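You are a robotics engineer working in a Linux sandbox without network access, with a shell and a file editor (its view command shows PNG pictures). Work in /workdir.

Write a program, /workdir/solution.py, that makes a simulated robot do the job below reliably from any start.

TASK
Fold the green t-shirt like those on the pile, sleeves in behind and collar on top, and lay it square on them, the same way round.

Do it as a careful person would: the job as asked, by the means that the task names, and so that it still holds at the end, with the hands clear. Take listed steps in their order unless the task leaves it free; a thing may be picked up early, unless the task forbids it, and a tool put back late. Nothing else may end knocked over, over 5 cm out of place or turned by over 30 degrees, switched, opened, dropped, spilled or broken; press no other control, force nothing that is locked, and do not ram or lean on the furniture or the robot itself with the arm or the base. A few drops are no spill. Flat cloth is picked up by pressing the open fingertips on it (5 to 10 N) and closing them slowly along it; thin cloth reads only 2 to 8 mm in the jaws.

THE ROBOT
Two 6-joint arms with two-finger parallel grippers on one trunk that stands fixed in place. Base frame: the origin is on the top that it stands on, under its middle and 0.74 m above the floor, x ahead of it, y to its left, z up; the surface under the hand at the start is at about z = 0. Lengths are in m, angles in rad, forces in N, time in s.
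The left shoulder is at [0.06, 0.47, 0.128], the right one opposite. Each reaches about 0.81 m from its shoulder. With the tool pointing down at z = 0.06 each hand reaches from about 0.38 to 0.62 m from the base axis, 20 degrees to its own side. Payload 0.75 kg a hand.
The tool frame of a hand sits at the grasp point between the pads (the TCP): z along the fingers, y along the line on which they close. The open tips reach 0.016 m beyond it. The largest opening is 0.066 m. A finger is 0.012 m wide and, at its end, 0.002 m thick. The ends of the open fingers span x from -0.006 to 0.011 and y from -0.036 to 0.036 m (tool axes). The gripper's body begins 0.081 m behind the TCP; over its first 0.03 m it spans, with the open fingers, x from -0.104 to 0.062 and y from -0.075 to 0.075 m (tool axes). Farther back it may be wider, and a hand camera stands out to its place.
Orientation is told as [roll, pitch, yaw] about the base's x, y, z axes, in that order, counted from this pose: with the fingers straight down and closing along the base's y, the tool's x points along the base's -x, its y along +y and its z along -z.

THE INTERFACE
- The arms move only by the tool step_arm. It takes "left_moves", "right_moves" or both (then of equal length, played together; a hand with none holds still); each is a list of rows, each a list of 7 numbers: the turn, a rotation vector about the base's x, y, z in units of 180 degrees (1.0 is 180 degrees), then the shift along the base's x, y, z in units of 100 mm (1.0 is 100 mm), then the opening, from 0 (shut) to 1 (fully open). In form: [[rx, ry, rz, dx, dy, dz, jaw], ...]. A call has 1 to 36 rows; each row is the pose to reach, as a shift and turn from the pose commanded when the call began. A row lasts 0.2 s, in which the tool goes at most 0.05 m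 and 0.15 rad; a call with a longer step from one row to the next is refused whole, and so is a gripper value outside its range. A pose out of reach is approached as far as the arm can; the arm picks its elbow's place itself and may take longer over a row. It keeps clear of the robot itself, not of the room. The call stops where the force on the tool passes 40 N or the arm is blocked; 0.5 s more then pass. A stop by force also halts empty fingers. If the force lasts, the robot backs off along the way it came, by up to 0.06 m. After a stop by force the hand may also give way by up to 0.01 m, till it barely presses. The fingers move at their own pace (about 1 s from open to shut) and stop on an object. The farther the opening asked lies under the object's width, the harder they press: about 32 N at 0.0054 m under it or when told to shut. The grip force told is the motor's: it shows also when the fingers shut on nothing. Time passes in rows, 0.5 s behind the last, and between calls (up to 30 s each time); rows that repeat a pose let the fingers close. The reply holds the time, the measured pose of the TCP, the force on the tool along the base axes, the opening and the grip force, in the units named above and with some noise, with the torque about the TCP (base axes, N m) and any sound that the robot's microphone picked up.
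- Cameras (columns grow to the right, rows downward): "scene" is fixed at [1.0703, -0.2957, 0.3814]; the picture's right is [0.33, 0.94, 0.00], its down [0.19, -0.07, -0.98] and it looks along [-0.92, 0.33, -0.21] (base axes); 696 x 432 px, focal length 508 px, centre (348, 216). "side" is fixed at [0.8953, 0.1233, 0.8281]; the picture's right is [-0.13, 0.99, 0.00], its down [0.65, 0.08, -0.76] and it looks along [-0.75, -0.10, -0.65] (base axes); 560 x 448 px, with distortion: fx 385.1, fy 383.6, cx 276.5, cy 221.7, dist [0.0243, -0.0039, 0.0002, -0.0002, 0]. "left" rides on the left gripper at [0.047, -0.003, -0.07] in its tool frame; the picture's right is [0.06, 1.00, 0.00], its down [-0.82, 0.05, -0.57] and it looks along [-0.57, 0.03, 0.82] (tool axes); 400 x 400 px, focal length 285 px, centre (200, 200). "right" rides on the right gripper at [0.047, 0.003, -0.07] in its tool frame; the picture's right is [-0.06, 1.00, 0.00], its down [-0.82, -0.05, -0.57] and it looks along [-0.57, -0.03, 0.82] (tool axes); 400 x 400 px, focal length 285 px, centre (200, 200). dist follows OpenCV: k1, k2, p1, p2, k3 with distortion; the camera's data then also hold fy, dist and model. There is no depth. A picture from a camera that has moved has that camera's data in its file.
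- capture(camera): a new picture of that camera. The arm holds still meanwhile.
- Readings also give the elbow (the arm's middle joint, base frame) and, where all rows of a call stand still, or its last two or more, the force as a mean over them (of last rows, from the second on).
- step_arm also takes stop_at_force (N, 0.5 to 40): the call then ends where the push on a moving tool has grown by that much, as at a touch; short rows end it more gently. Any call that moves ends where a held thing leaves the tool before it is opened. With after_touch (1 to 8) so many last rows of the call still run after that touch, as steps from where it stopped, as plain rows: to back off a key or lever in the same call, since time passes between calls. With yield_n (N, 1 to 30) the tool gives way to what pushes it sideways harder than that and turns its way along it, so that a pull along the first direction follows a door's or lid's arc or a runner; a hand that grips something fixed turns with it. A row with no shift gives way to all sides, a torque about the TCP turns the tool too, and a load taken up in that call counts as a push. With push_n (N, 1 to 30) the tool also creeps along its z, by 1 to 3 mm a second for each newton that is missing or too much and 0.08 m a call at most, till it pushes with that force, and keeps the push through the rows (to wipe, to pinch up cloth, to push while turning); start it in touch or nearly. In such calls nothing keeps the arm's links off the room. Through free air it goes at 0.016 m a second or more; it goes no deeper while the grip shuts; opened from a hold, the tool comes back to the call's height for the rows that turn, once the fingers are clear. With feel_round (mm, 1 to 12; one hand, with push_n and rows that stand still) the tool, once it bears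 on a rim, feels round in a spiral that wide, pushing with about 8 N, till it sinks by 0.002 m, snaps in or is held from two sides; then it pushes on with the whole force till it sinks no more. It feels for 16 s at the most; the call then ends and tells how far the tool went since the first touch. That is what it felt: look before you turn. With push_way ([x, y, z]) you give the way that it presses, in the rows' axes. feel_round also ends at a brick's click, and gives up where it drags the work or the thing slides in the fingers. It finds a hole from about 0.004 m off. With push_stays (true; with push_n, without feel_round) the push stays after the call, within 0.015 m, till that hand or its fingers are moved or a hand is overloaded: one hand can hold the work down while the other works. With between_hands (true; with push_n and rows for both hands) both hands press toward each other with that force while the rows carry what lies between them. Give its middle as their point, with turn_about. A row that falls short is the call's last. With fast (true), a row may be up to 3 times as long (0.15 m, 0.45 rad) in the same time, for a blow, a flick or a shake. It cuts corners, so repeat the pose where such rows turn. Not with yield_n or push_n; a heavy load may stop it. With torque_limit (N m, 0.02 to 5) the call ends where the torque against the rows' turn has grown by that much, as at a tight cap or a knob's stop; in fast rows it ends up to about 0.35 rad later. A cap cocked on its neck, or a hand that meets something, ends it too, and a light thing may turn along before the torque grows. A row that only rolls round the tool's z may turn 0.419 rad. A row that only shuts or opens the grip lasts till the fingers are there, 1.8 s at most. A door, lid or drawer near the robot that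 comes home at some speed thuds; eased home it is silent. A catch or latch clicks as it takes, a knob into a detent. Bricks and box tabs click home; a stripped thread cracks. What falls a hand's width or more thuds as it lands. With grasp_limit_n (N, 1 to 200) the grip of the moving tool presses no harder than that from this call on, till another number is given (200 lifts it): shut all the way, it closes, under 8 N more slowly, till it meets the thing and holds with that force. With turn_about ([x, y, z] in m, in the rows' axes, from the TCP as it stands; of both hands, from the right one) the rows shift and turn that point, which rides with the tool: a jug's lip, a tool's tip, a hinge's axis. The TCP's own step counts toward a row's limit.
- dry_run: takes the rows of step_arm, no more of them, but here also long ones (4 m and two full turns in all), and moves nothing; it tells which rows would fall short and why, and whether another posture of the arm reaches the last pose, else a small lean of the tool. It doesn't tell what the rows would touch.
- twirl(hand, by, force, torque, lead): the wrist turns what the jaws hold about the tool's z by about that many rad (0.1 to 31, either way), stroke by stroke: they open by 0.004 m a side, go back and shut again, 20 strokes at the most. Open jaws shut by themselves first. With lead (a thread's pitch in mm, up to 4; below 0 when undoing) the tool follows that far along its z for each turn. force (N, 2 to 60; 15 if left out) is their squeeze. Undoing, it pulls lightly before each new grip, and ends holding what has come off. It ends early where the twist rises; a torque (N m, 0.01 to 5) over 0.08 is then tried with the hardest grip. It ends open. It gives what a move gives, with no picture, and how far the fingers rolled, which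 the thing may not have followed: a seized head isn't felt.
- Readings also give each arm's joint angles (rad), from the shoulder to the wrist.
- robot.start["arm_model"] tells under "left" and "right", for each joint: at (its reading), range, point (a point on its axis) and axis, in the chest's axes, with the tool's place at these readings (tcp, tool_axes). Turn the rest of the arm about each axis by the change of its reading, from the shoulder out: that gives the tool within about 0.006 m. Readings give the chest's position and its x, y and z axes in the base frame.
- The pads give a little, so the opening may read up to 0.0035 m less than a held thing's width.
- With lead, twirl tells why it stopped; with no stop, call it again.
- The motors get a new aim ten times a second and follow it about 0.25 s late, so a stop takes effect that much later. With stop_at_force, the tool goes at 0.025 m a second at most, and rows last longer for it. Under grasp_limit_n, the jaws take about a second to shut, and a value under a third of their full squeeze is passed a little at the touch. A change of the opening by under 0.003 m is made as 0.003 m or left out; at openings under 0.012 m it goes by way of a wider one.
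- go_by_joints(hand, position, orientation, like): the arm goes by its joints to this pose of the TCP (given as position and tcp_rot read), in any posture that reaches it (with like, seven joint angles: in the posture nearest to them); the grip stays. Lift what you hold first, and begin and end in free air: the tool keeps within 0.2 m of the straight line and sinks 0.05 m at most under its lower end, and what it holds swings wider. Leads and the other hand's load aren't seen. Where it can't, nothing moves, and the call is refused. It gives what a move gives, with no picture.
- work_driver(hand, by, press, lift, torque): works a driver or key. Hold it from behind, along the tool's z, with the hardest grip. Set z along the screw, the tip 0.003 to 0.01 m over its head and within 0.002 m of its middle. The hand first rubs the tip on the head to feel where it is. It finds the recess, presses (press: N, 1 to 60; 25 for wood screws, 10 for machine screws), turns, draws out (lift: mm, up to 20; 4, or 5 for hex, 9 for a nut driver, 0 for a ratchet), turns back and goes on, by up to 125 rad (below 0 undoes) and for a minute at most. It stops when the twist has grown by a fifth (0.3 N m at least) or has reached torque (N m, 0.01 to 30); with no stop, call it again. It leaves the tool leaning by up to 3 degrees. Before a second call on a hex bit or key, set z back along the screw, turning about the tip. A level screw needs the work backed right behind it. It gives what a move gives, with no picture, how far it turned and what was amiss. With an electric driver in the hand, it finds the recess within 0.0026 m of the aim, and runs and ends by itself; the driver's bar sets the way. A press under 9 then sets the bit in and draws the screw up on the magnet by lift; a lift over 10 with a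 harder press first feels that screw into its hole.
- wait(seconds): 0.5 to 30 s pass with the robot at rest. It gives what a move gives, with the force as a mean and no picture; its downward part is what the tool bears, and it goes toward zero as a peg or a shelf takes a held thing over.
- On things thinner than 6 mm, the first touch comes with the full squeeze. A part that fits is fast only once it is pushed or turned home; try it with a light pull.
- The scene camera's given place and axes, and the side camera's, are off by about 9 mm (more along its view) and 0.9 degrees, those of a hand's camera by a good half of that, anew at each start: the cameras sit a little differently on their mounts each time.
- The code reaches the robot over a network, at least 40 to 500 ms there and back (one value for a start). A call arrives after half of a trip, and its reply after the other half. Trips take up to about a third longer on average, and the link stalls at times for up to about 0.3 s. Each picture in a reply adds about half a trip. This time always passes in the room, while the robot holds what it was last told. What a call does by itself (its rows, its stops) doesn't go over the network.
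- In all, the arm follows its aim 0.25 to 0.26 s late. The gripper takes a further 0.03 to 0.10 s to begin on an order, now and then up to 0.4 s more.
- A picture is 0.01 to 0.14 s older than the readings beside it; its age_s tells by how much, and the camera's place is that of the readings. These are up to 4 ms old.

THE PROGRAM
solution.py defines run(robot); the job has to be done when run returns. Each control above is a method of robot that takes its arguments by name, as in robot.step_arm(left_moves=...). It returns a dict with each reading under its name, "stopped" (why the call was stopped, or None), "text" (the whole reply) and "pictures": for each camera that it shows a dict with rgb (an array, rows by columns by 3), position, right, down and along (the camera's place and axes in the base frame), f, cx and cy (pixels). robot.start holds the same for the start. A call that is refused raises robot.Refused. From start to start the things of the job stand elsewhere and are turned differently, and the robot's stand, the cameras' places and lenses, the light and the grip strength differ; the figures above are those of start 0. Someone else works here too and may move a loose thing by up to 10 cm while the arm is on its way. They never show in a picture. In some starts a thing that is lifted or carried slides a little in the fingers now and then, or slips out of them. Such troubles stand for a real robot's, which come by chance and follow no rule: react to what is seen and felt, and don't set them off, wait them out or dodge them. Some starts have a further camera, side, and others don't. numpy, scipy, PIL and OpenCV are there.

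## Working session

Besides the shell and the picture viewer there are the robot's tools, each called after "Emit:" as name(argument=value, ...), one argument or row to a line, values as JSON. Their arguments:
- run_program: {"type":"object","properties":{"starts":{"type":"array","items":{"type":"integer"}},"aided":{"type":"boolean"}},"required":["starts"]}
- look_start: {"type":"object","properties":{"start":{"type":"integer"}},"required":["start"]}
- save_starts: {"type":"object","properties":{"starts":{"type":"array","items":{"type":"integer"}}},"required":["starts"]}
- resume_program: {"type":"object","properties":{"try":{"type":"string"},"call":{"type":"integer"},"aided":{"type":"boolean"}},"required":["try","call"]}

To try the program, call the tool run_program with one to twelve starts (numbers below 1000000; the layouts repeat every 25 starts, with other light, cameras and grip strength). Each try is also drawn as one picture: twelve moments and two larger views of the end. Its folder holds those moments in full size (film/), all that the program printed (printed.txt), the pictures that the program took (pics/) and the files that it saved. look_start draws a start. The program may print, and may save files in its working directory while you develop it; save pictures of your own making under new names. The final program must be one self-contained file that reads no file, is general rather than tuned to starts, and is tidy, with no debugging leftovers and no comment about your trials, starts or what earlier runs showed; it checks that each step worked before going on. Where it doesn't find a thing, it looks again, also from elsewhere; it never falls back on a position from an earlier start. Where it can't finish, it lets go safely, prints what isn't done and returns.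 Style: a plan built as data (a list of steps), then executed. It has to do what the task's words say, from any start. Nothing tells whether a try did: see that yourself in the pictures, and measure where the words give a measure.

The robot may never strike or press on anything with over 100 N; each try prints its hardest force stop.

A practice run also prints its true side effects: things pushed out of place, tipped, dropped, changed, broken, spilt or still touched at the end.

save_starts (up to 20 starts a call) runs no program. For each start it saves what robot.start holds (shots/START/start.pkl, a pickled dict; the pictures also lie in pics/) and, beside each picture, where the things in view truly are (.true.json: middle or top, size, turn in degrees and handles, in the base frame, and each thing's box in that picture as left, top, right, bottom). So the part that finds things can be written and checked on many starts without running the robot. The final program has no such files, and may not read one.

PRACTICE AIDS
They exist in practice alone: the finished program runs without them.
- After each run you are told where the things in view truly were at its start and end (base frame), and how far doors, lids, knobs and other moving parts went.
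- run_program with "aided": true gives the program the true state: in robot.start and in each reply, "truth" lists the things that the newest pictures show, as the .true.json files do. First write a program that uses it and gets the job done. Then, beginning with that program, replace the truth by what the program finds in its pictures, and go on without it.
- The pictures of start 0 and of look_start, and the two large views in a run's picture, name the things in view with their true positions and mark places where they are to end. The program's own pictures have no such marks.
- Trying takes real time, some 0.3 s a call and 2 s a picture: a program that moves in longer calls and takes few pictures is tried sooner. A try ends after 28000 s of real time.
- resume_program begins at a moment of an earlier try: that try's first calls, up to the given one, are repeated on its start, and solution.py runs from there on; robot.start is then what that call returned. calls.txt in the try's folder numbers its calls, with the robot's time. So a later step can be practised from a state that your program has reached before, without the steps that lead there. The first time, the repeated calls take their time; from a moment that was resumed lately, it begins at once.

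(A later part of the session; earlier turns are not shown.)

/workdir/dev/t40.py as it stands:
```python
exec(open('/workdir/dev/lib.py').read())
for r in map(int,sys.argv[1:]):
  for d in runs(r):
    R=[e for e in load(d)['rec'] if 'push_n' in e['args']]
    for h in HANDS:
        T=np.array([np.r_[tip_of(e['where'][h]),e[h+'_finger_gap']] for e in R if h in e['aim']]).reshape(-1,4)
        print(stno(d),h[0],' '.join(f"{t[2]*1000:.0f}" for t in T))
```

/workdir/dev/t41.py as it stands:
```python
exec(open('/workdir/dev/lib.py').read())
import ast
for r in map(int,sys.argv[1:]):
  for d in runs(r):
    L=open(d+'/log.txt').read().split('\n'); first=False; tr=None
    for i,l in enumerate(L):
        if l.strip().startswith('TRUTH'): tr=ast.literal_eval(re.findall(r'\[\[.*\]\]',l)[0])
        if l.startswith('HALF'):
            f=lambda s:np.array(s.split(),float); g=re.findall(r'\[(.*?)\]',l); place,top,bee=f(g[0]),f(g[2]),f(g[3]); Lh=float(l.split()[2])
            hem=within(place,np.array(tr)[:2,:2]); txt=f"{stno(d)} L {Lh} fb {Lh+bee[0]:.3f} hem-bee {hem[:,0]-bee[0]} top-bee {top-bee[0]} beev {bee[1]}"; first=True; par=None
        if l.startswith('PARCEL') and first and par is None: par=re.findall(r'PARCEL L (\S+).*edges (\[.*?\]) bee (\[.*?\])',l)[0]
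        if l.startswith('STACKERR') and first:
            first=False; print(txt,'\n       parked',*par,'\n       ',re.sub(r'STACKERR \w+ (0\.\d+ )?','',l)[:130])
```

```bash
cd /workdir && cat dev/t39.py; python dev/t39.py 27 2>&1 | cut -c1-200; python dev/t40.py 27 | cut -c1-200
```

```text
exec(open('/workdir/dev/lib.py').read())
import ast
for r in map(int,sys.argv[1:]):
  for d in runs(r):
    R={e['n']:e for e in load(d)['rec']}; L=open(d+'/log.txt').read().split('\n'); ns=[]; off=None; txt=None
    for i,l in enumerate(L):
        if l.startswith('>> shove'): ns=[]
        m=re.match(r'  #(\d+)',l)
        if m: ns.append(int(m[1]))
        if l.startswith('PUSH'):
            h=l.split()[1]; a,b=R[ns[-3]],R[ns[-2]]
            txt=f"{stno(d)} {l} | tip z {tip_of(a['where'][h])[2]*1000:.0f} Fz {a[h+'_force'][2]} -> {tip_of(b['where'][h])[2]*1000:.0f} F {b[h+'_force']} lean err {((b['where'][h]-b['aim'][h])[LEAN]).round(2)} {'STOP' if b['stopped'] else ''}"
        if l.startswith('SEEN'):
            s=sorted(ast.literal_eval(L[i+1].split('SLABS')[1].strip()),key=lambda x:x[0][2])
            if len(s)==2:
                o=np.array(s[1][0][:2])-s[0][0][:2]
                if txt and off is not None: print(txt,'shear %.0f'%(1000*norm(o-off)))
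                off=o; txt=None
126 PUSH left lean 0.28 [0.302 0.619] [0.324 0.134] | tip z 9 Fz 1.6 -> 13 F [-1.8, 2.9, 0.0] lean err [-0.01  0.02]  shear 6
126 PUSH right lean 0.28 [ 0.353 -0.091] [0.327 0.149] | tip z 7 Fz 1.2 -> 5 F [-3.2, -6.0, 0.3] lean err [-0.   -0.02]  shear 1
126 PUSH left lean 0.28 [0.335 0.111] [0.308 0.386] | tip z 7 Fz 1.3 -> 16 F [1.3, -6.1, 10.2] lean err [-0.   -0.01]  shear 1
127 PUSH right lean 0.27 [ 0.286 -0.516] [ 0.28  -0.058] | tip z 10 Fz 2.3 -> 9 F [-1.8, -5.6, 0.8] lean err [-0.   -0.02]  shear 12
127 PUSH left lean 0.28 [0.177 0.   ] [0.272 0.009] | tip z 5 Fz 0.8 -> 9 F [-2.1, 4.4, 0.4] lean err [-0.01  0.01]  shear 6
127 PUSH left lean 0.28 [0.406 0.156] [0.439 0.057] | tip z 9 Fz 1.2 -> 10 F [-3.6, 3.5, 0.2] lean err [-0.01  0.01]  shear 5
127 PUSH left lean 0.28 [0.391 0.096] [ 0.401 -0.038] | tip z 7 Fz 2.1 -> 9 F [-4.5, 6.4, 0.5] lean err [-0.    0.01]  shear 4
127 PUSH right lean 0.04 [0.389 0.005] [ 0.424 -0.263] | tip z 8 Fz 0.7 -> 12 F [3.5, 4.8, 0.1] lean err [-0.02 -0.01]  shear 0
127 PUSH right lean 0.20 [ 0.591 -0.347] [ 0.423 -0.384] | tip z -2 Fz 3.2 -> 17 F [6.4, 1.6, 0.6] lean err [-0.   -0.01]  shear 19
130 PUSH left lean 0.28 [0.404 0.616] [0.422 0.352] | tip z 9 Fz 1.8 -> 13 F [-3.3, 0.5, 0.8] lean err [-0.01  0.  ]  shear 4
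130 PUSH left lean 0.12 [0.586 0.282] [0.447 0.269] | tip z 6 Fz 0.8 -> 7 F [6.7, -2.2, -0.6] lean err [-0.02  0.02]  shear 2
130 PUSH left lean 0.27 [0.318 0.377] [0.357 0.152] | tip z 12 Fz 1.6 -> 13 F [-3.3, 3.2, 1.5] lean err [-0.01  0.01]  shear 7
130 PUSH left lean -0.04 [ 0.311 -0.068] [0.314 0.19 ] | tip z 8 Fz 1.5 -> 10 F [2.0, -3.9, -1.3] lean err [-0.01  0.02]  shear 5
130 PUSH left lean 0.24 [0.351 0.135] [0.459 0.383] | tip z 10 Fz 1.2 -> 7 F [4.0, -1.5, -0.9] lean err [-0.01  0.01]  shear 7
130 PUSH left lean 0.28 [0.404 0.613] [0.424 0.347] | tip z 9 Fz 1.3 -> 14 F [-2.5, 2.2, 0.2] lean err [-0.01  0.01]  shear 2
130 PUSH left lean 0.04 [0.608 0.293] [0.432 0.248] | tip z -4 Fz 2.6 -> 18 F [5.7, -0.1, 2.0] lean err [0. 0.]  shear 54
130 PUSH left lean 0.25 [0.315 0.363] [0.387 0.147] | tip z 13 Fz 2.9 -> 11 F [-2.6, 3.2, 0.5] lean err [-0.01  0.01]  shear 12
130 PUSH right lean 0.28 [ 0.317 -0.074] [0.329 0.101] | tip z 6 Fz 1.7 -> 8 F [-2.9, -8.0, -0.3] lean err [-0.   -0.01]  shear 5
130 PUSH left lean 0.28 [0.317 0.057] [0.366 0.288] | tip z 7 Fz 1.9 -> 10 F [2.0, -3.3, -1.0] lean err [-0.02  0.01]  shear 15
130 PUSH left lean 0.27 [0.396 0.239] [0.461 0.374] | tip z 10 Fz 1.7 -> 13 F [-3.8, -1.1, 3.6] lean err [0.01 0.  ]  shear 22
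131 PUSH left lean -0.04 [0.648 0.518] [0.469 0.312] | tip z 3 Fz 3.0 -> 7 F [5.3, -0.8, -1.4] lean err [-0.03  0.02]  shear 3
131 PUSH left lean 0.24 [0.464 0.357] [0.31  0.137] | tip z 13 Fz 1.8 -> 14 F [-2.3, 3.8, 1.8] lean err [-0.01  0.01]  shear 10
131 PUSH right lean 0.24 [ 0.278 -0.087] [0.292 0.145] | tip z 8 Fz 15.9 -> 8 F [1.7, 1.5, 4.3] lean err [-0.18 -0.04] STOP shear 0
131 PUSH right lean 0.24 [ 0.276 -0.086] [0.296 0.147] | tip z 9 Fz 1.0 -> 8 F [1.7, 1.7, 4.1] lean err [-0.22 -0.1 ] STOP shear 0
131 PUSH right lean 0.24 [ 0.28  -0.087] [0.291 0.145] | tip z 8 Fz 1.1 -> 9 F [1.7, 2.2, 3.9] lean err [-0.17 -0.03] STOP shear 0
131 PUSH right lean 0.24 [ 0.281 -0.087] [0.291 0.145] | tip z 9 Fz 1.9 -> 8 F [2.7, 3.0, 4.1] lean err [-0.18 -0.03] STOP shear 0
131 PUSH right lean 0.24 [ 0.275 -0.085] [0.298 0.147] | tip z 11 Fz 0.8 -> 8 F [1.0, 2.8, 3.9] lean err [-0.22 -0.09] STOP shear 0
131 PUSH right lean 0.24 [ 0.277 -0.086] [0.294 0.145] | tip z 10 Fz 0.9 -> 8 F [2.5, 4.8, 2.4] lean err [-0.18 -0.04] STOP shear 0
131 PUSH right lean 0.24 [ 0.278 -0.086] [0.296 0.148] | tip z 10 Fz 1.9 -> 8 F [1.9, 1.7, 3.0] lean err [-0.22 -0.1 ] STOP shear 0
131 PUSH right lean 0.24 [ 0.278 -0.085] [0.295 0.148] | tip z 8 Fz 4.4 -> 9 F [1.5, 2.6, 5.1] lean err [-0.22 -0.1 ] STOP shear 0
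131 PUSH right lean 0.24 [ 0.283 -0.086] [0.292 0.146] | tip z 10 Fz 1.8 -> 8 F [1.6, 1.1, 4.3] lean err [-0.18 -0.03] STOP shear 0
131 PUSH right lean 0.24 [ 0.28  -0.085] [0.295 0.148] | tip z 8 Fz 3.4 -> 9 F [3.1, 4.3, 3.8] lean err [-0.22 -0.1 ] STOP shear 0
131 PUSH right lean 0.24 [ 0.28  -0.086] [0.293 0.146] | tip z 10 Fz 2.2 -> 11 F [-5.6, -12.4, 5.4] lean err [-0.   -0.01]  shear 10
131 PUSH left lean 0.27 [0.288 0.111] [0.466 0.357] | tip z 8 Fz 2.0 -> 14 F [-4.6, -0.3, 1.9] lean err [-0.01  0.  ]  shear 11
132 PUSH right lean 0.28 [ 0.342 -0.571] [ 0.32  -0.064] | tip z 10 Fz 1.5 -> 11 F [-2.9, -4.7, 0.3] lean err [-0.   -0.02]  shear 6
132 PUSH left lean 0.28 [0.173 0.032] [0.308 0.044] | tip z 5 Fz 1.7 -> 9 F [-2.8, 4.0, 0.3] lean err [-0.01  0.02]  shear 3
132 PUSH left lean 0.28 [0.436 0.174] [0.446 0.108] | tip z 9 Fz 1.4 -> 10 F [-4.1, 3.7, 0.1] lean err [-0.02  0.  ]  shear 3
132 PUSH left lean 0.28 [0.418 0.149] [ 0.418 -0.058] | tip z 10 Fz 0.9 -> 7 F [-5.9, 7.6, -0.2] lean err [-0.01  0.02]  shear 2
132 PUSH right lean -0.04 [ 0.426 -0.009] [ 0.41  -0.333] | tip z 7 Fz 1.1 -> 9 F [3.6, 3.3, -1.9] lean err [-0.02 -0.01]  shear 3
132 PUSH right lean 0.28 [ 0.58  -0.422] [ 0.454 -0.428] | tip z 11 Fz 2.0 -> 9 F [5.1, -0.1, -1.1] lean err [-0.02 -0.  ]  shear 0
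132 PUSH right lean 0.28 [ 0.328 -0.571] [ 0.307 -0.064] | tip z 10 Fz 1.7 -> 11 F [-2.1, -2.9, 0.4] lean err [ 0.   -0.02]  shear 4
132 PUSH left lean 0.28 [0.334 0.166] [ 0.323 -0.155] | tip z 12 Fz 1.4 -> 7 F [-3.9, 8.4, 0.6] lean err [-0.01  0.04]  shear 1
132 PUSH right lean 0.28 [ 0.325 -0.116] [ 0.305 -0.339] | tip z 8 Fz 1.1 -> 14 F [2.5, 3.1, -0.9] lean err [-0.01 -0.  ]  shear 2
135 PUSH left lean 0.28 [0.307 0.617] [0.323 0.134] | tip z 11 Fz 1.7 -> 12 F [-2.5, 3.4, -0.2] lean err [-0.    0.02]  shear 5
135 PUSH right lean 0.28 [ 0.349 -0.096] [0.329 0.144] | tip z 5 Fz 5.5 -> 9 F [0.6, 0.6, 1.3] lean err [ 0.01 -0.01]  shear 1
135 PUSH left lean 0.28 [0.334 0.108] [0.331 0.381] | tip z 7 Fz 0.9 -> 11 F [2.4, -2.5, -1.3] lean err [-0.02  0.01]  shear 3
138 PUSH right lean 0.04 [ 0.633 -0.535] [ 0.44  -0.336] | tip z 7 Fz 0.5 -> 10 F [4.0, 0.8, -0.1] lean err [-0.03 -0.01]  shear 6
138 PUSH right lean 0.26 [ 0.456 -0.363] [ 0.311 -0.085] | tip z 10 Fz 0.7 -> 12 F [-2.6, -3.5, 0.6] lean err [-0.01 -0.01]  shear 5
138 PUSH left lean 0.27 [0.274 0.141] [ 0.328 -0.127] | tip z 8 Fz 0.5 -> 5 F [-3.9, 8.3, -0.8] lean err [-0.01  0.02]  shear 5
138 PUSH right lean 0.26 [ 0.317 -0.093] [ 0.455 -0.371] | tip z 8 Fz 2.8 -> 10 F [-2.4, -0.9, 0.2] lean err [-0.02 -0.01]  shear 7
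141 PUSH right lean 0.28 [ 0.284 -0.515] [ 0.299 -0.062] | tip z 11 Fz 1.8 -> 11 F [-3.0, -3.9, 0.5] lean err [-0.   -0.02]  shear 10
141 PUSH left lean 0.28 [0.328 0.163] [ 0.298 -0.157] | tip z 8 Fz 1.5 -> 4 F [-3.1, 7.1, 0.2] lean err [-0.01  0.03]  shear 7
141 PUSH right lean 0.28 [ 0.319 -0.118] [ 0.316 -0.273] | tip z 10 Fz 1.9 -> 10 F [2.7, 3.8, -0.5] lean err [-0.02 -0.02]  shear 4
142 PUSH left lean 0.25 [0.437 0.613] [0.404 0.23 ] | tip z 10 Fz 1.4 -> 13 F [-2.4, 2.7, 0.2] lean err [-0.    0.01]  shear 4
142 PUSH left lean 0.26 [0.357 0.291] [0.283 0.134] | tip z 9 Fz 2.9 -> 12 F [-1.3, 3.3, 0.9] lean err [-0.01  0.02]  shear 5
142 PUSH right lean 0.27 [ 0.321 -0.097] [0.313 0.147] | tip z 8 Fz 1.7 -> 6 F [-3.1, -8.2, 0.8] lean err [-0.01 -0.03]  shear 3
142 PUSH left lean 0.28 [0.324 0.102] [0.381 0.33 ] | tip z 7 Fz 2.0 -> 8 F [2.7, -2.7, -1.1] lean err [-0.02  0.01]  shear 1
142 PUSH left lean 0.28 [0.399 0.292] [0.427 0.382] | tip z 9 Fz 1.6 -> 9 F [4.1, -2.2, -1.9] lean err [-0.02  0.  ]  shear 5
144 PUSH right lean 0.28 [ 0.291 -0.517] [ 0.297 -0.062] | tip z 10 Fz 1.7 -> 9 F [-2.4, -4.7, 0.6] lean err [-0.01 -0.02]  shear 11
144 PUSH left lean 0.28 [0.323 0.164] [ 0.289 -0.155] | tip z 9 Fz 2.2 -> 7 F [-2.8, 7.8, 1.6] lean err [-0.    0.02]  shear 11
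144 PUSH right lean 0.28 [ 0.304 -0.123] [ 0.3   -0.281] | tip z 9 Fz 2.5 -> 13 F [2.2, 4.9, 1.0] lean err [-0.01 -0.01]  shear 3
126 l 3 2 4 1 3 3 1 5 4 2 4 6
126 r 3 3 3 3 2 3 2 2 4 4 2 5
127 l 1 2 2 3 3 1 1 3 8 2 2 3 19 2 2
127 r 1 1 0 1 -1 2 -0 0 2 -1 -1 3 5 40 43 44 -0
129 l 
129 r 
130 l -1 -2 1 -1 -1 4 -2 -0 38 2 -2 1 -0 -1 3
130 r -3 -4 -1 -3 -3 -3 -3 -3 -3 -3 -3 4 -1 -4 -0 -3 -3 1
131 l 5 7 3 4 4 9 7 49 45 45 8
131 r 11 11 7 7 13 40 3 8 10 8
132 l 4 5 4 8 47 2 2 2 1 2 4 4 5 4 6
132 r 5 6 2 7 8 42 33 43 4 3 2 2 6
133 l 5 2 6 5 6 2 2 2 1 3 7 3 5 2 2 4 3
133 r 4 1 2 1 1 3 2 1 2 1 3 1 2 1 1 1 3 6
135 l 8 6 9 5 12 10 9 6 9 10 13 49 49 49 7
135 r 5 8 4 5 6 8 6 4 5 4 7 50 10 7
138 l 6 6 3 4 6
138 r 7 11 5 8 9 47
141 l 4 4 3 1 1 3
141 r 7 5 4 3 6 9
142 l 6 4 3 3 4 4 3 5 3 9 9
142 r 9 3 5 5 6 3 3 4 2 3 9
144 l 2 4 3 2 4 5
144 r 3 4 3 3 -0 1 6 5 49 47
```

```bash
cd /workdir && python dev/t41.py 25 26 27 2>&1 | cut -c1-220; cat dev/t34.py | head -30; cat dev/mockrun.py | head -120
```

```text
3 L 0.226 fb 0.071 hem-bee [0.146 0.117] top-bee [0.141 0.122] beev 0.013 
       parked 0.229 [0.074 0.085 0.067 0.115] [-0.146 -0.   ] 
        STACKERR [  1.  15.  -9. -12. -22.   3.  12.  22.] pile [0.347 0.007 3.294]
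100 L 0.234 fb 0.089 hem-bee [0.079 0.067] top-bee [0.115 0.129] beev 0.004 
       parked 0.227 [0.067 0.087 0.065 0.103] [-0.123  0.   ] 
        [12. 12. -5.  3. -4. -4.  8. 19.] bee [-0.008 -0.002] beyond 0.019 pile [0.347 0.008 3.294]
102 L 0.223 fb 0.076 hem-bee [0.097 0.109] top-bee [0.127 0.132] beev 0.001 
       parked 0.216 [0.084 0.074 0.092 0.082] [-0.132  0.   ] 
        [-17. -17.   2.  20.  11.  11.   4.  -7.] bee [-0.044  0.016] beyond 0.023 pile [0.315 0.014 0.117]
103 L 0.219 fb 0.066 hem-bee [0.128 0.126] top-bee [0.138 0.138] beev -0.001 
       parked 0.213 [0.08  0.076 0.081 0.091] [-0.144 -0.   ] 
        [-15. -15.  -3.  13.  -4.  -4.  12.  14.] bee [-0.053 -0.012] beyond 0.019 pile [0.327 0.004 3.294]
104 L 0.221 fb 0.068 hem-bee [0.123 0.11 ] top-bee [0.139 0.132] beev -0.004 
       parked 0.222 [0.074 0.084 0.073 0.097] [-0.143  0.   ] 
        [  5.   5.  -9. -11. -10. -10.   3.  19.] bee [-0.03  -0.001] beyond 0.019 pile [0.349 0.018 3.285]
107 L 0.218 fb 0.063 hem-bee [0.14  0.101] top-bee [0.145 0.129] beev -0.001 
       parked 0.203 [0.094 0.08  0.091 0.08 ] [-0.14  0.  ] 
        [-21. -21.  -3.  11.   0.   0.  15.   6.] bee [-0.054  0.011] beyond 0.015 pile [ 0.34  -0.007  0.082]
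109 L 0.226 fb 0.073 hem-bee [0.12  0.116] top-bee [0.133 0.131] beev 0.006 
       parked 0.221 [0.074 0.102 0.074 0.11 ] [-0.142  0.   ] 
        [ 1.  1. -2.  9.  3.  3.  1. 10.] bee [-0.037 -0.005] beyond 0.010 pile [0.331 0.002 3.32 ]
111 L 0.222 fb 0.066 hem-bee [0.135 0.108] top-bee [0.139 0.141] beev -0.007 
       parked 0.219 [0.084 0.092 0.094 0.092] [-0.149  0.   ] 
        [ -3.  -3.  -7. -10.   2.   2.  10.  13.] bee [-0.034 -0.019] beyond 0.017 pile [0.353 0.017 3.276]
113 L 0.228 fb 0.074 hem-bee [0.117 0.084] top-bee [0.124 0.135] beev 0.006 
       parked 0.229 [0.086 0.089 0.089 0.085] [-0.151 -0.   ] 
        [-4. -4.  5. 16.  6.  6. 14.  2.] bee [-0.047  0.016] beyond 0.017 pile [ 0.333 -0.013  0.1  ]
114 L 0.222 fb 0.076 hem-bee [0.13  0.066] top-bee [0.128 0.126] beev 0.006 
       parked 0.211 [0.088 0.078 0.086 0.083] [-0.131 -0.   ] 
        [-24. -24.   3.  25.   4.   4.   3.  -5.] bee [-0.052  0.017] beyond 0.029 pile [ 0.312 -0.003  0.126]
115 L 0.222 fb 0.078 hem-bee [0.124 0.091] top-bee [0.128 0.118] beev 0.0 
       parked 0.212 [0.089 0.06  0.091 0.061] [-0.134  0.   ] 
        [-19. -19.  -1.  16.   2.   2.  -1. -21.] bee [-0.045  0.01 ] beyond 0.016 pile [0.306 0.003 0.509]
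118 L 0.228 fb 0.079 hem-bee [0.102 0.1  ] top-bee [0.127 0.125] beev 0.011 
       parked 0.216 [0.08  0.102 0.09  0.1  ] [-0.138 -0.   ] 
        [-8. -8.  0. 12.  1.  1. 15.  5.] bee [-0.043  0.017] beyond 0.016 pile [ 0.321 -0.021  0.317]
126 L 0.228 fb 0.074 hem-bee [0.094 0.091] top-bee [0.135 0.135] beev 0.002 
       parked 0.225 [0.051 0.083 0.054 0.108] [-0.14 -0.  ] 
        [ 4.  4. -3. 13.  8.  8. -6.  3.] bee [-0.037  0.001] beyond 0.014 pile [ 0.335  0.041 -3.051]
127 L 0.226 fb 0.072 hem-bee [0.106 0.109] top-bee [0.136 0.134] beev 0.001 
       parked 0.225 [0.086 0.069 0.103 0.078] [-0.141 -0.   ] 
        [  2.   2.   4.   9.   6.   6.   5. -11.] bee [-0.035  0.009] beyond 0.017 pile [ 0.316  0.036 -0.143]
130 L 0.232 fb 0.091 hem-bee [0.054 0.047] top-bee [0.126 0.138] beev -0.002 
       parked 0.268 [0.062 0.094 0.06  0.094] [-0.134  0.   ] 
        [ 15.  15.   0.  35.  -2.  -2.  -8. -25.] bee [0.012 0.007] beyond 0.036 pile [ 0.339  0.058 -3.147]
131 L 0.228 fb 0.070 hem-bee [0.129 0.09 ] top-bee [0.136 0.129] beev -0.003 
       parked 0.225 [0.046 0.062 0.052 0.094] [-0.148  0.   ] 
        [ 15.  15.  -9. -23. -15. -15. -14. -11.] bee [-0.028 -0.001] beyond 0.018 pile [0.324 0.035 3.074]
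132 L 0.247 fb 0.107 hem-bee [0.03  0.026] top-bee [0.112 0.131] beev -0.005 
       parked 0.277 [0.088 0.062 0.097 0.071] [-0.13 -0.  ] 
        [ 33.  33.  21.  50.  -9.  -9.  -2. -24.] bee [-0.004 -0.006] beyond 0.050 pile [0.324 0.032 0.062]
135 L 0.231 fb 0.088 hem-bee [0.071 0.074] top-bee [0.122 0.124] beev 0.008 
       parked 0.271 [0.043 0.085 0.05  0.098] [-0.137  0.   ] 
        [ 23.  23.  13.  39. -13. -13. -20.  -4.] bee [0.003 0.011] beyond 0.042 pile [ 0.339  0.038 -3.051]
138 L 0.232 fb 0.083 hem-bee [0.112 0.084] top-bee [0.122 0.13 ] beev 0.006 
       parked 0.226 [0.096 0.073 0.098 0.066] [-0.139  0.   ] 
        [  3.   3.  -3.   7.  -2.  -2.  -2. -17.] bee [-0.037 -0.001] beyond 0.007 pile [0.319 0.015 0.166]
141 L 0.216 fb 0.075 hem-bee [0.107 0.107] top-bee [0.121 0.12 ] beev 0.011 
       parked 0.212 [0.075 0.087 0.089 0.085] [-0.136 -0.   ] 
        [  0.   0.  -8.   1. -11. -11.   4. -15.] bee [-0.04   0.006] beyond 0.005 pile [ 0.322  0.03  -0.1  ]
142 L 0.22 fb 0.073 hem-bee [0.108 0.107] top-bee [0.129 0.132] beev 0.005 
       parked 0.212 [0.071 0.096 0.072 0.1  ] [-0.132 -0.   ] 
        [-7. -7. -6.  6. -0. -0. -5.  6.] bee [-0.041  0.001] beyond 0.007 pile [ 0.324  0.04  -3.092]
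144 L 0.224 fb 0.073 hem-bee [0.13  0.099] top-bee [0.139 0.135] beev 0.01 
       parked 0.213 [0.084 0.07  0.092 0.072] [-0.136 -0.   ] 
        [-1. -1. -4.  6. -8. -8. 15. -5.] bee [-0.039  0.003] beyond 0.016 pile [ 0.322  0.027 -0.122]
exec(open('/workdir/dev/lib.py').read())
for r in map(int,sys.argv[1:]):
  for d in runs(r):
    D=load(d); V=D['views']; L=open(d+'/log.txt').read().split('\n'); last=None; prev=None
    for l in L:
        if l.startswith('SHIRT'): prev,last=last,int(re.findall(r'#(\d+)',l)[0])
        if l.startswith('HALF'):
            vs=[mkview(v) for v in V if prev-1<=v['n']<=prev]
            if len(vs)<2: continue
            f=Footprint(vs); lay=flat_layout(f); b=within(lay.place,f.emblem.mean(0)); t=[x for x in vs[-1].truth if 'green' in x['name']][0]
            Lh=float(l.split()[2]); bh=float(re.findall(r'bee \[\s*(\S+)',l)[0])
            print(stno(d),'flat L %.3f bee'%lay.length,b,'area %.4f'%f.emblem_area,'neck',within(lay.place,np.array(t['neck'][:2])),'| half L',Lh,'bee',bh,'fold-bee %.3f pred %.3f'%(Lh+bh,0.22+b[0]))
import os,sys; os.chdir('/workdir/tmp')
src=open('/workdir/dev/mock.py').read().split('\n',1)[1]
exec(open('/workdir/solution.py').read()); exec(src); VERB=False
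F=int(sys.argv[1]); HOME=np.array([0.307,0.483,3.16]) if F==2 else np.array([0.293,-0.383,0.02]); STATE=dict(pile=HOME); ST=3 if F==2 else 94
if 'ERRS' in globals(): ERRS[ST]={h:[0]*12 for h in HANDS}
def tour(rig): return []
def calibrate(v): return {h:np.zeros(12) for h in HANDS},500
def bee(f,pl,u=-0.14): f.emblem=(pl[:2]+u*towards(pl[2]))[None]; f.emblem_area=0.003; return f
def pilefoot(pl): return bee(foot(PARCEL,pl),pl,-0.03)
_fp=first_push
def first_push(*a):
    p=_fp(*a)
    if p: STATE['pile']=pushed(a[0],p)
    return p
_FP=Footprint
def scene():
    t=TAG[0]; STATE[t]=STATE.get(t,0)+1; a=math.pi*(F==2); place=np.r_[0.18 if F==2 else 0.565,0,a]
    if t in('clear_lane',''): return foot(PARCEL,np.r_[0.3,0,0.5])
    if t=='spread_by_ends': return foot(sym([(0.13,0.08),(-0.13,0.24)]),np.r_[0.33,0,0.1])
    if t=='spread_again': return foot(FLAT,place)
    if t=='lay_by_hem' or t=='fold_in_half': return bee(foot(FLAT,place),place)
    if t=='fold_sides' and STATE[t]==1: pl=np.r_[np.array([0.315,0])-0.04*(3-2*F)*left_of(towards(a))+0.111*towards(a),a]; return bee(foot(HALFF,pl),pl)
    return pilefoot(np.r_[PARKING,(3-2*F)*math.pi/2])
def FP(views,z=0.006,colours=(GREEN,)):
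    if ORANGE in colours or z>0.052: f=pilefoot(STATE['pile']+[0,0.017*(TAG[0]=='stack'),0]); f.views=views; return f
    f=scene() if len(views)>1 or TAG[0]=='stack' else foot(PARCEL,np.r_[0.33,0,0.5]); f.views=views; return f
class Footprint(_FP):
    def __new__(cls,*a,**k): return FP(*a,**k) if a else object.__new__(_FP)
run(Mock())
```

```bash
cd /workdir && grep -B22 "^PUSH right lean 0.20" runs/027_start127/log.txt | cut -c1-230; echo; grep -B22 "^PUSH left lean 0.04 \[0.608" runs/027_start130/log.txt | cut -c1-230; echo;  grep -m1 -B16 "^PUSH right lean 0.24" runs/027_start131/log.txt | cut -c1-260
```

```text
       off(mm) r [-5. -3. -1.] aim [ 0.389  0.005  0.055  0.011 -0.031  1.702  0.066]
  #328 [4036s t=688.9] rows=3 {} | r [0.3865, 0.0082, 0.0266] F[-0.2, 0.9, 0.7] gap 0.0654
       off(mm) r [-2. -1.  3.] aim [ 0.389  0.005  0.021  0.005 -0.04   1.702  0.066]
  #329 [4041s t=692.9] rows=17 {} | r [0.4252, -0.2576, 0.0311] F[3.5, 4.8, 0.1] gap 0.0657
       off(mm) r [-3.  2. -2.] aim [ 0.424 -0.263  0.029  0.037 -0.278  1.702  0.066]
  #330 [4042s t=694.5] rows=5 {} | r [0.42, -0.2257, 0.182] F[-0.2, -0.1, -1.7] gap 0.0654
       off(mm) r [ -3.   1. -12.] aim [ 0.42  -0.229  0.19   0.037 -0.278  1.702  0.066]
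PUSH right lean 0.04 [0.389 0.005] [ 0.424 -0.263]
  #331 [4043s t=696.8] rows=8 {'fast': True} | r [0.4608, -0.3638, 0.4525] F[-0.3, 0.2, -3.0] gap 0.0654
       off(mm) r [ 6. -2. -1.] aim [ 0.455 -0.362  0.448  0.8   -0.     3.142  0.066]
>> see_pile False 0.13096085722042577
SEEN [ 0.436 -0.364  0.183] area 0.0352
   SLABS [([0.443, -0.366, 0.031], -80.0), ([0.437, -0.361, 0.01], -86.0)]
>> shove right [-0.998 -0.061]
  #333 [4046s t=700.6] rows=15 {'fast': True} | r [0.5907, -0.3466, 0.0637] F[-7.6, -2.4, -0.2] gap 0.0654
       off(mm) r [-2. -2.  6.] aim [ 0.591 -0.347  0.055 -0.187 -0.034  0.183  0.066]
  #334 [4047s t=701.9] rows=3 {} | r [0.5893, -0.3467, 0.0161] F[8.9, 2.0, 3.2] gap 0.0654
       off(mm) r [-4. -2. -7.] aim [ 0.591 -0.347  0.021 -0.197 -0.036  0.183  0.066]
  #335 [4050s t=704.9] rows=12 {} | r [0.4293, -0.3833, 0.0337] F[6.4, 1.6, 0.6] gap 0.0657
       off(mm) r [2. 2. 3.] aim [ 0.423 -0.384  0.029 -0.279 -0.017  0.061  0.066]
  #336 [4052s t=706.9] rows=6 {} | r [0.4633, -0.3801, 0.1906] F[1.4, 0.1, -2.5] gap 0.0654
       off(mm) r [ 3.  2. -1.] aim [ 0.458 -0.382  0.19  -0.279 -0.017  0.061  0.066]
PUSH right lean 0.20 [ 0.591 -0.347] [ 0.423 -0.384]

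       off(mm) l [-3.  0.  9.] aim [ 0.404  0.613  0.055  0.019 -0.279 -1.504  0.066]
  #351 [4093s t=764.5] rows=3 {} | l [0.3999, 0.6099, 0.0262] F[-0.4, 0.8, 1.3] gap 0.066
       off(mm) l [-2. -1.  4.] aim [ 0.404  0.613  0.02   0.019 -0.279 -1.504  0.066]
  #352 [4114s t=768.2] rows=14 {} | l [0.4159, 0.3489, 0.0306] F[-2.5, 2.2, 0.2] gap 0.066
       off(mm) l [-5.  3. -0.] aim [ 0.424  0.347  0.029  0.057 -0.274 -1.366  0.066]
  #353 [4124s t=769.9] rows=5 {} | l [0.4105, 0.3826, 0.1796] F[0.8, -0.4, -1.7] gap 0.066
       off(mm) l [ -3.   1. -12.] aim [ 0.417  0.381  0.19   0.057 -0.274 -1.366  0.066]
PUSH left lean 0.28 [0.404 0.613] [0.424 0.347]
  #354 [4138s t=772.4] rows=9 {'fast': True} | l [0.4689, 0.2507, 0.4518] F[-3.2, 3.3, -4.8] gap 0.066
       off(mm) l [4. 1. 2.] aim [ 0.469  0.248  0.448  0.783 -0.166 -3.351  0.066]
>> see_pile False -2.936443566711766
SEEN [ 0.453  0.254 -2.893] area 0.0359
   SLABS [([0.447, 0.254, 0.031], 104.0), ([0.446, 0.253, 0.01], 103.0)]
>> shove left [-0.969 -0.246]
  #356 [4162s t=776.7] rows=16 {'fast': True} | l [0.6042, 0.2918, 0.0597] F[-7.6, 2.6, -0.5] gap 0.066
       off(mm) l [ 0. -0.  1.] aim [ 0.608  0.293  0.055 -0.039 -0.01   0.249  0.066]
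  #357 [4170s t=778.3] rows=4 {} | l [0.6008, 0.2927, 0.0165] F[7.2, -2.8, 2.6] gap 0.0658
       off(mm) l [-4.  1. -9.] aim [ 0.608  0.293  0.021 -0.039 -0.01   0.249  0.066]
  #358 [4188s t=781.6] rows=13 {} | l [0.4366, 0.2563, 0.0367] F[5.7, -0.1, 2.0] gap 0.066
       off(mm) l [7. 7. 4.] aim [ 0.432  0.248  0.029 -0.271 -0.069  0.249  0.066]
  #359 [4197s t=783.3] rows=5 {} | l [0.4651, 0.257, 0.1863] F[-1.4, 1.2, -1.9] gap 0.066
       off(mm) l [ 3. -1. -7.] aim [ 0.466  0.257  0.19  -0.271 -0.069  0.249  0.066]
PUSH left lean 0.04 [0.608 0.293] [0.432 0.248]

>> see_pile False 3.0744304224122803
SEEN [0.324 0.045 3.083] area 0.0363
   SLABS [([0.324, 0.043, 0.031], 85.0), ([0.332, 0.04, 0.01], 85.0)]
>> shove right [0.538 0.843]
  #207 [3430s t=437.9] rows=15 {'fast': True} | l [0.3319, 0.4346, 0.2879] F[0.0, 0.0, 0.7] gap 0.0661
       off(mm) l [-5. -0.  8.] aim [0.33  0.44  0.28  0.    0.    0.    0.066]
  #208 [3433s t=440.3] rows=9 {'fast': True} | r [0.2751, -0.0827, 0.0592] F[0.6, 0.8, 1.4] gap 0.0658
       off(mm) r [-3. -4.  3.] aim [ 0.278 -0.087  0.055  0.016  0.28   1.512  0.066]
  #209 [3434s t=441.5] rows=3 {} | r [0.2777, -0.0808, 0.0244] F[-2.0, -5.8, 15.9] gap 0.0661
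       off(mm) r [-1. -1.  3.] aim [ 0.278 -0.087  0.02   0.016  0.28   1.512  0.066]
  #210 [3435s t=442.5] rows=18 {} | r [0.2803, -0.0772, 0.0244] F[1.7, 1.5, 4.3] gap 0.0658
      TEXT ['stopped in row 3 (right hand): the force on the tool passed its limit at 40 N (the readings are from after the stop); the commanded pose is now the me']
      ENDED 3
       off(mm) r [ -12. -229.   -6.] aim [0.292 0.145 0.029 0.194 0.303 1.002 0.066]
  #211 [3436s t=444.1] rows=5 {} | r [0.2559, -0.1039, 0.1808] F[-0.6, 0.9, -3.5] gap 0.0658
       off(mm) r [ -1.  -0. -11.] aim [ 0.261 -0.113  0.19   0.019  0.267  1.498  0.066]
PUSH right lean 0.24 [ 0.278 -0.087] [0.292 0.145]
```

```bash
cd /workdir && timeout 500 python dev/t34.py 26 27 2>&1 | cut -c1-200
```

```text
100 flat L 0.415 bee [-0.13   0.003] area 0.0036 neck [-0.006 -0.008] | half L 0.234 bee -0.145 fold-bee 0.089 pred 0.090
102 flat L 0.392 bee [-0.144  0.003] area 0.0032 neck [-0.005 -0.003] | half L 0.223 bee -0.147 fold-bee 0.076 pred 0.076
103 flat L 0.411 bee [-0.154 -0.003] area 0.0038 neck [0.006 0.002] | half L 0.219 bee -0.153 fold-bee 0.066 pred 0.066
104 flat L 0.377 bee [-0.117 -0.006] area 0.0033 neck [0.001 0.   ] | half L 0.261 bee -0.148 fold-bee 0.113 pred 0.103
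104 flat L 0.419 bee [-0.155 -0.009] area 0.0034 neck [-0.004 -0.002] | half L 0.221 bee -0.153 fold-bee 0.068 pred 0.065
106 flat L 0.373 bee [-0.125 -0.018] area 0.0036 neck [ 0.005 -0.002] | half L 0.223 bee -0.133 fold-bee 0.090 pred 0.095
107 flat L 0.418 bee [-0.158 -0.008] area 0.0035 neck [-0.008  0.007] | half L 0.218 bee -0.155 fold-bee 0.063 pred 0.062
109 flat L 0.388 bee [-0.152 -0.003] area 0.0035 neck [-0.002 -0.005] | half L 0.226 bee -0.153 fold-bee 0.073 pred 0.068
111 flat L 0.416 bee [-0.156 -0.009] area 0.0032 neck [-0.005  0.003] | half L 0.222 bee -0.156 fold-bee 0.066 pred 0.064
113 flat L 0.382 bee [-0.138  0.018] area 0.0029 neck [-0.008  0.004] | half L 0.228 bee -0.154 fold-bee 0.074 pred 0.082
114 flat L 0.382 bee [-0.146  0.001] area 0.0036 neck [ 0.001 -0.002] | half L 0.222 bee -0.146 fold-bee 0.076 pred 0.074
114 flat L 0.396 bee [-0.13  -0.008] area 0.0035 neck [-0.003 -0.005] | half L 0.233 bee -0.139 fold-bee 0.094 pred 0.090
115 flat L 0.413 bee [-0.138 -0.003] area 0.0033 neck [-0.001 -0.005] | half L 0.222 bee -0.144 fold-bee 0.078 pred 0.082
118 flat L 0.403 bee [-0.148  0.016] area 0.0035 neck [-0.004  0.   ] | half L 0.228 bee -0.149 fold-bee 0.079 pred 0.072
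126 flat L 0.366 bee [-0.114  0.014] area 0.0036 neck [-0.005  0.006] | half L 0.254 bee -0.151 fold-bee 0.103 pred 0.106
126 flat L 0.411 bee [-0.157  0.004] area 0.0034 neck [-0.005 -0.002] | half L 0.228 bee -0.154 fold-bee 0.074 pred 0.063
127 flat L 0.404 bee [-0.157 -0.004] area 0.0032 neck [ 0.003 -0.001] | half L 0.226 bee -0.154 fold-bee 0.072 pred 0.063
130 flat L 0.378 bee [-0.14  -0.016] area 0.0024 neck [ 0.005 -0.074] | half L 0.232 bee -0.141 fold-bee 0.091 pred 0.080
130 flat L 0.373 bee [-0.142 -0.013] area 0.0035 neck [-0.005 -0.001] | half L 0.227 bee -0.15 fold-bee 0.077 pred 0.078
131 flat L 0.426 bee [-0.159 -0.011] area 0.0037 neck [-0.    -0.004] | half L 0.228 bee -0.158 fold-bee 0.070 pred 0.061
132 flat L 0.370 bee [-0.11   0.001] area 0.0017 neck [-0.015  0.007] | half L 0.247 bee -0.14 fold-bee 0.107 pred 0.110
132 flat L 0.368 bee [-0.134  0.003] area 0.0033 neck [-0.006  0.011] | half L 0.215 bee -0.141 fold-bee 0.074 pred 0.086
135 flat L 0.382 bee [-0.118  0.015] area 0.0031 neck [ 0.003 -0.006] | half L 0.231 bee -0.143 fold-bee 0.088 pred 0.102
138 flat L 0.380 bee [-0.14   0.004] area 0.0035 neck [-0.003  0.001] | half L 0.232 bee -0.149 fold-bee 0.083 pred 0.080
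141 flat L 0.376 bee [-0.14  0.02] area 0.0031 neck [-0.    -0.004] | half L 0.216 bee -0.141 fold-bee 0.075 pred 0.080
142 flat L 0.384 bee [-0.147  0.007] area 0.0032 neck [-0.011  0.004] | half L 0.22 bee -0.147 fold-bee 0.073 pred 0.073
144 flat L 0.371 bee [-0.14   0.005] area 0.0034 neck [-0.008  0.002] | half L 0.224 bee -0.151 fold-bee 0.073 pred 0.080
```

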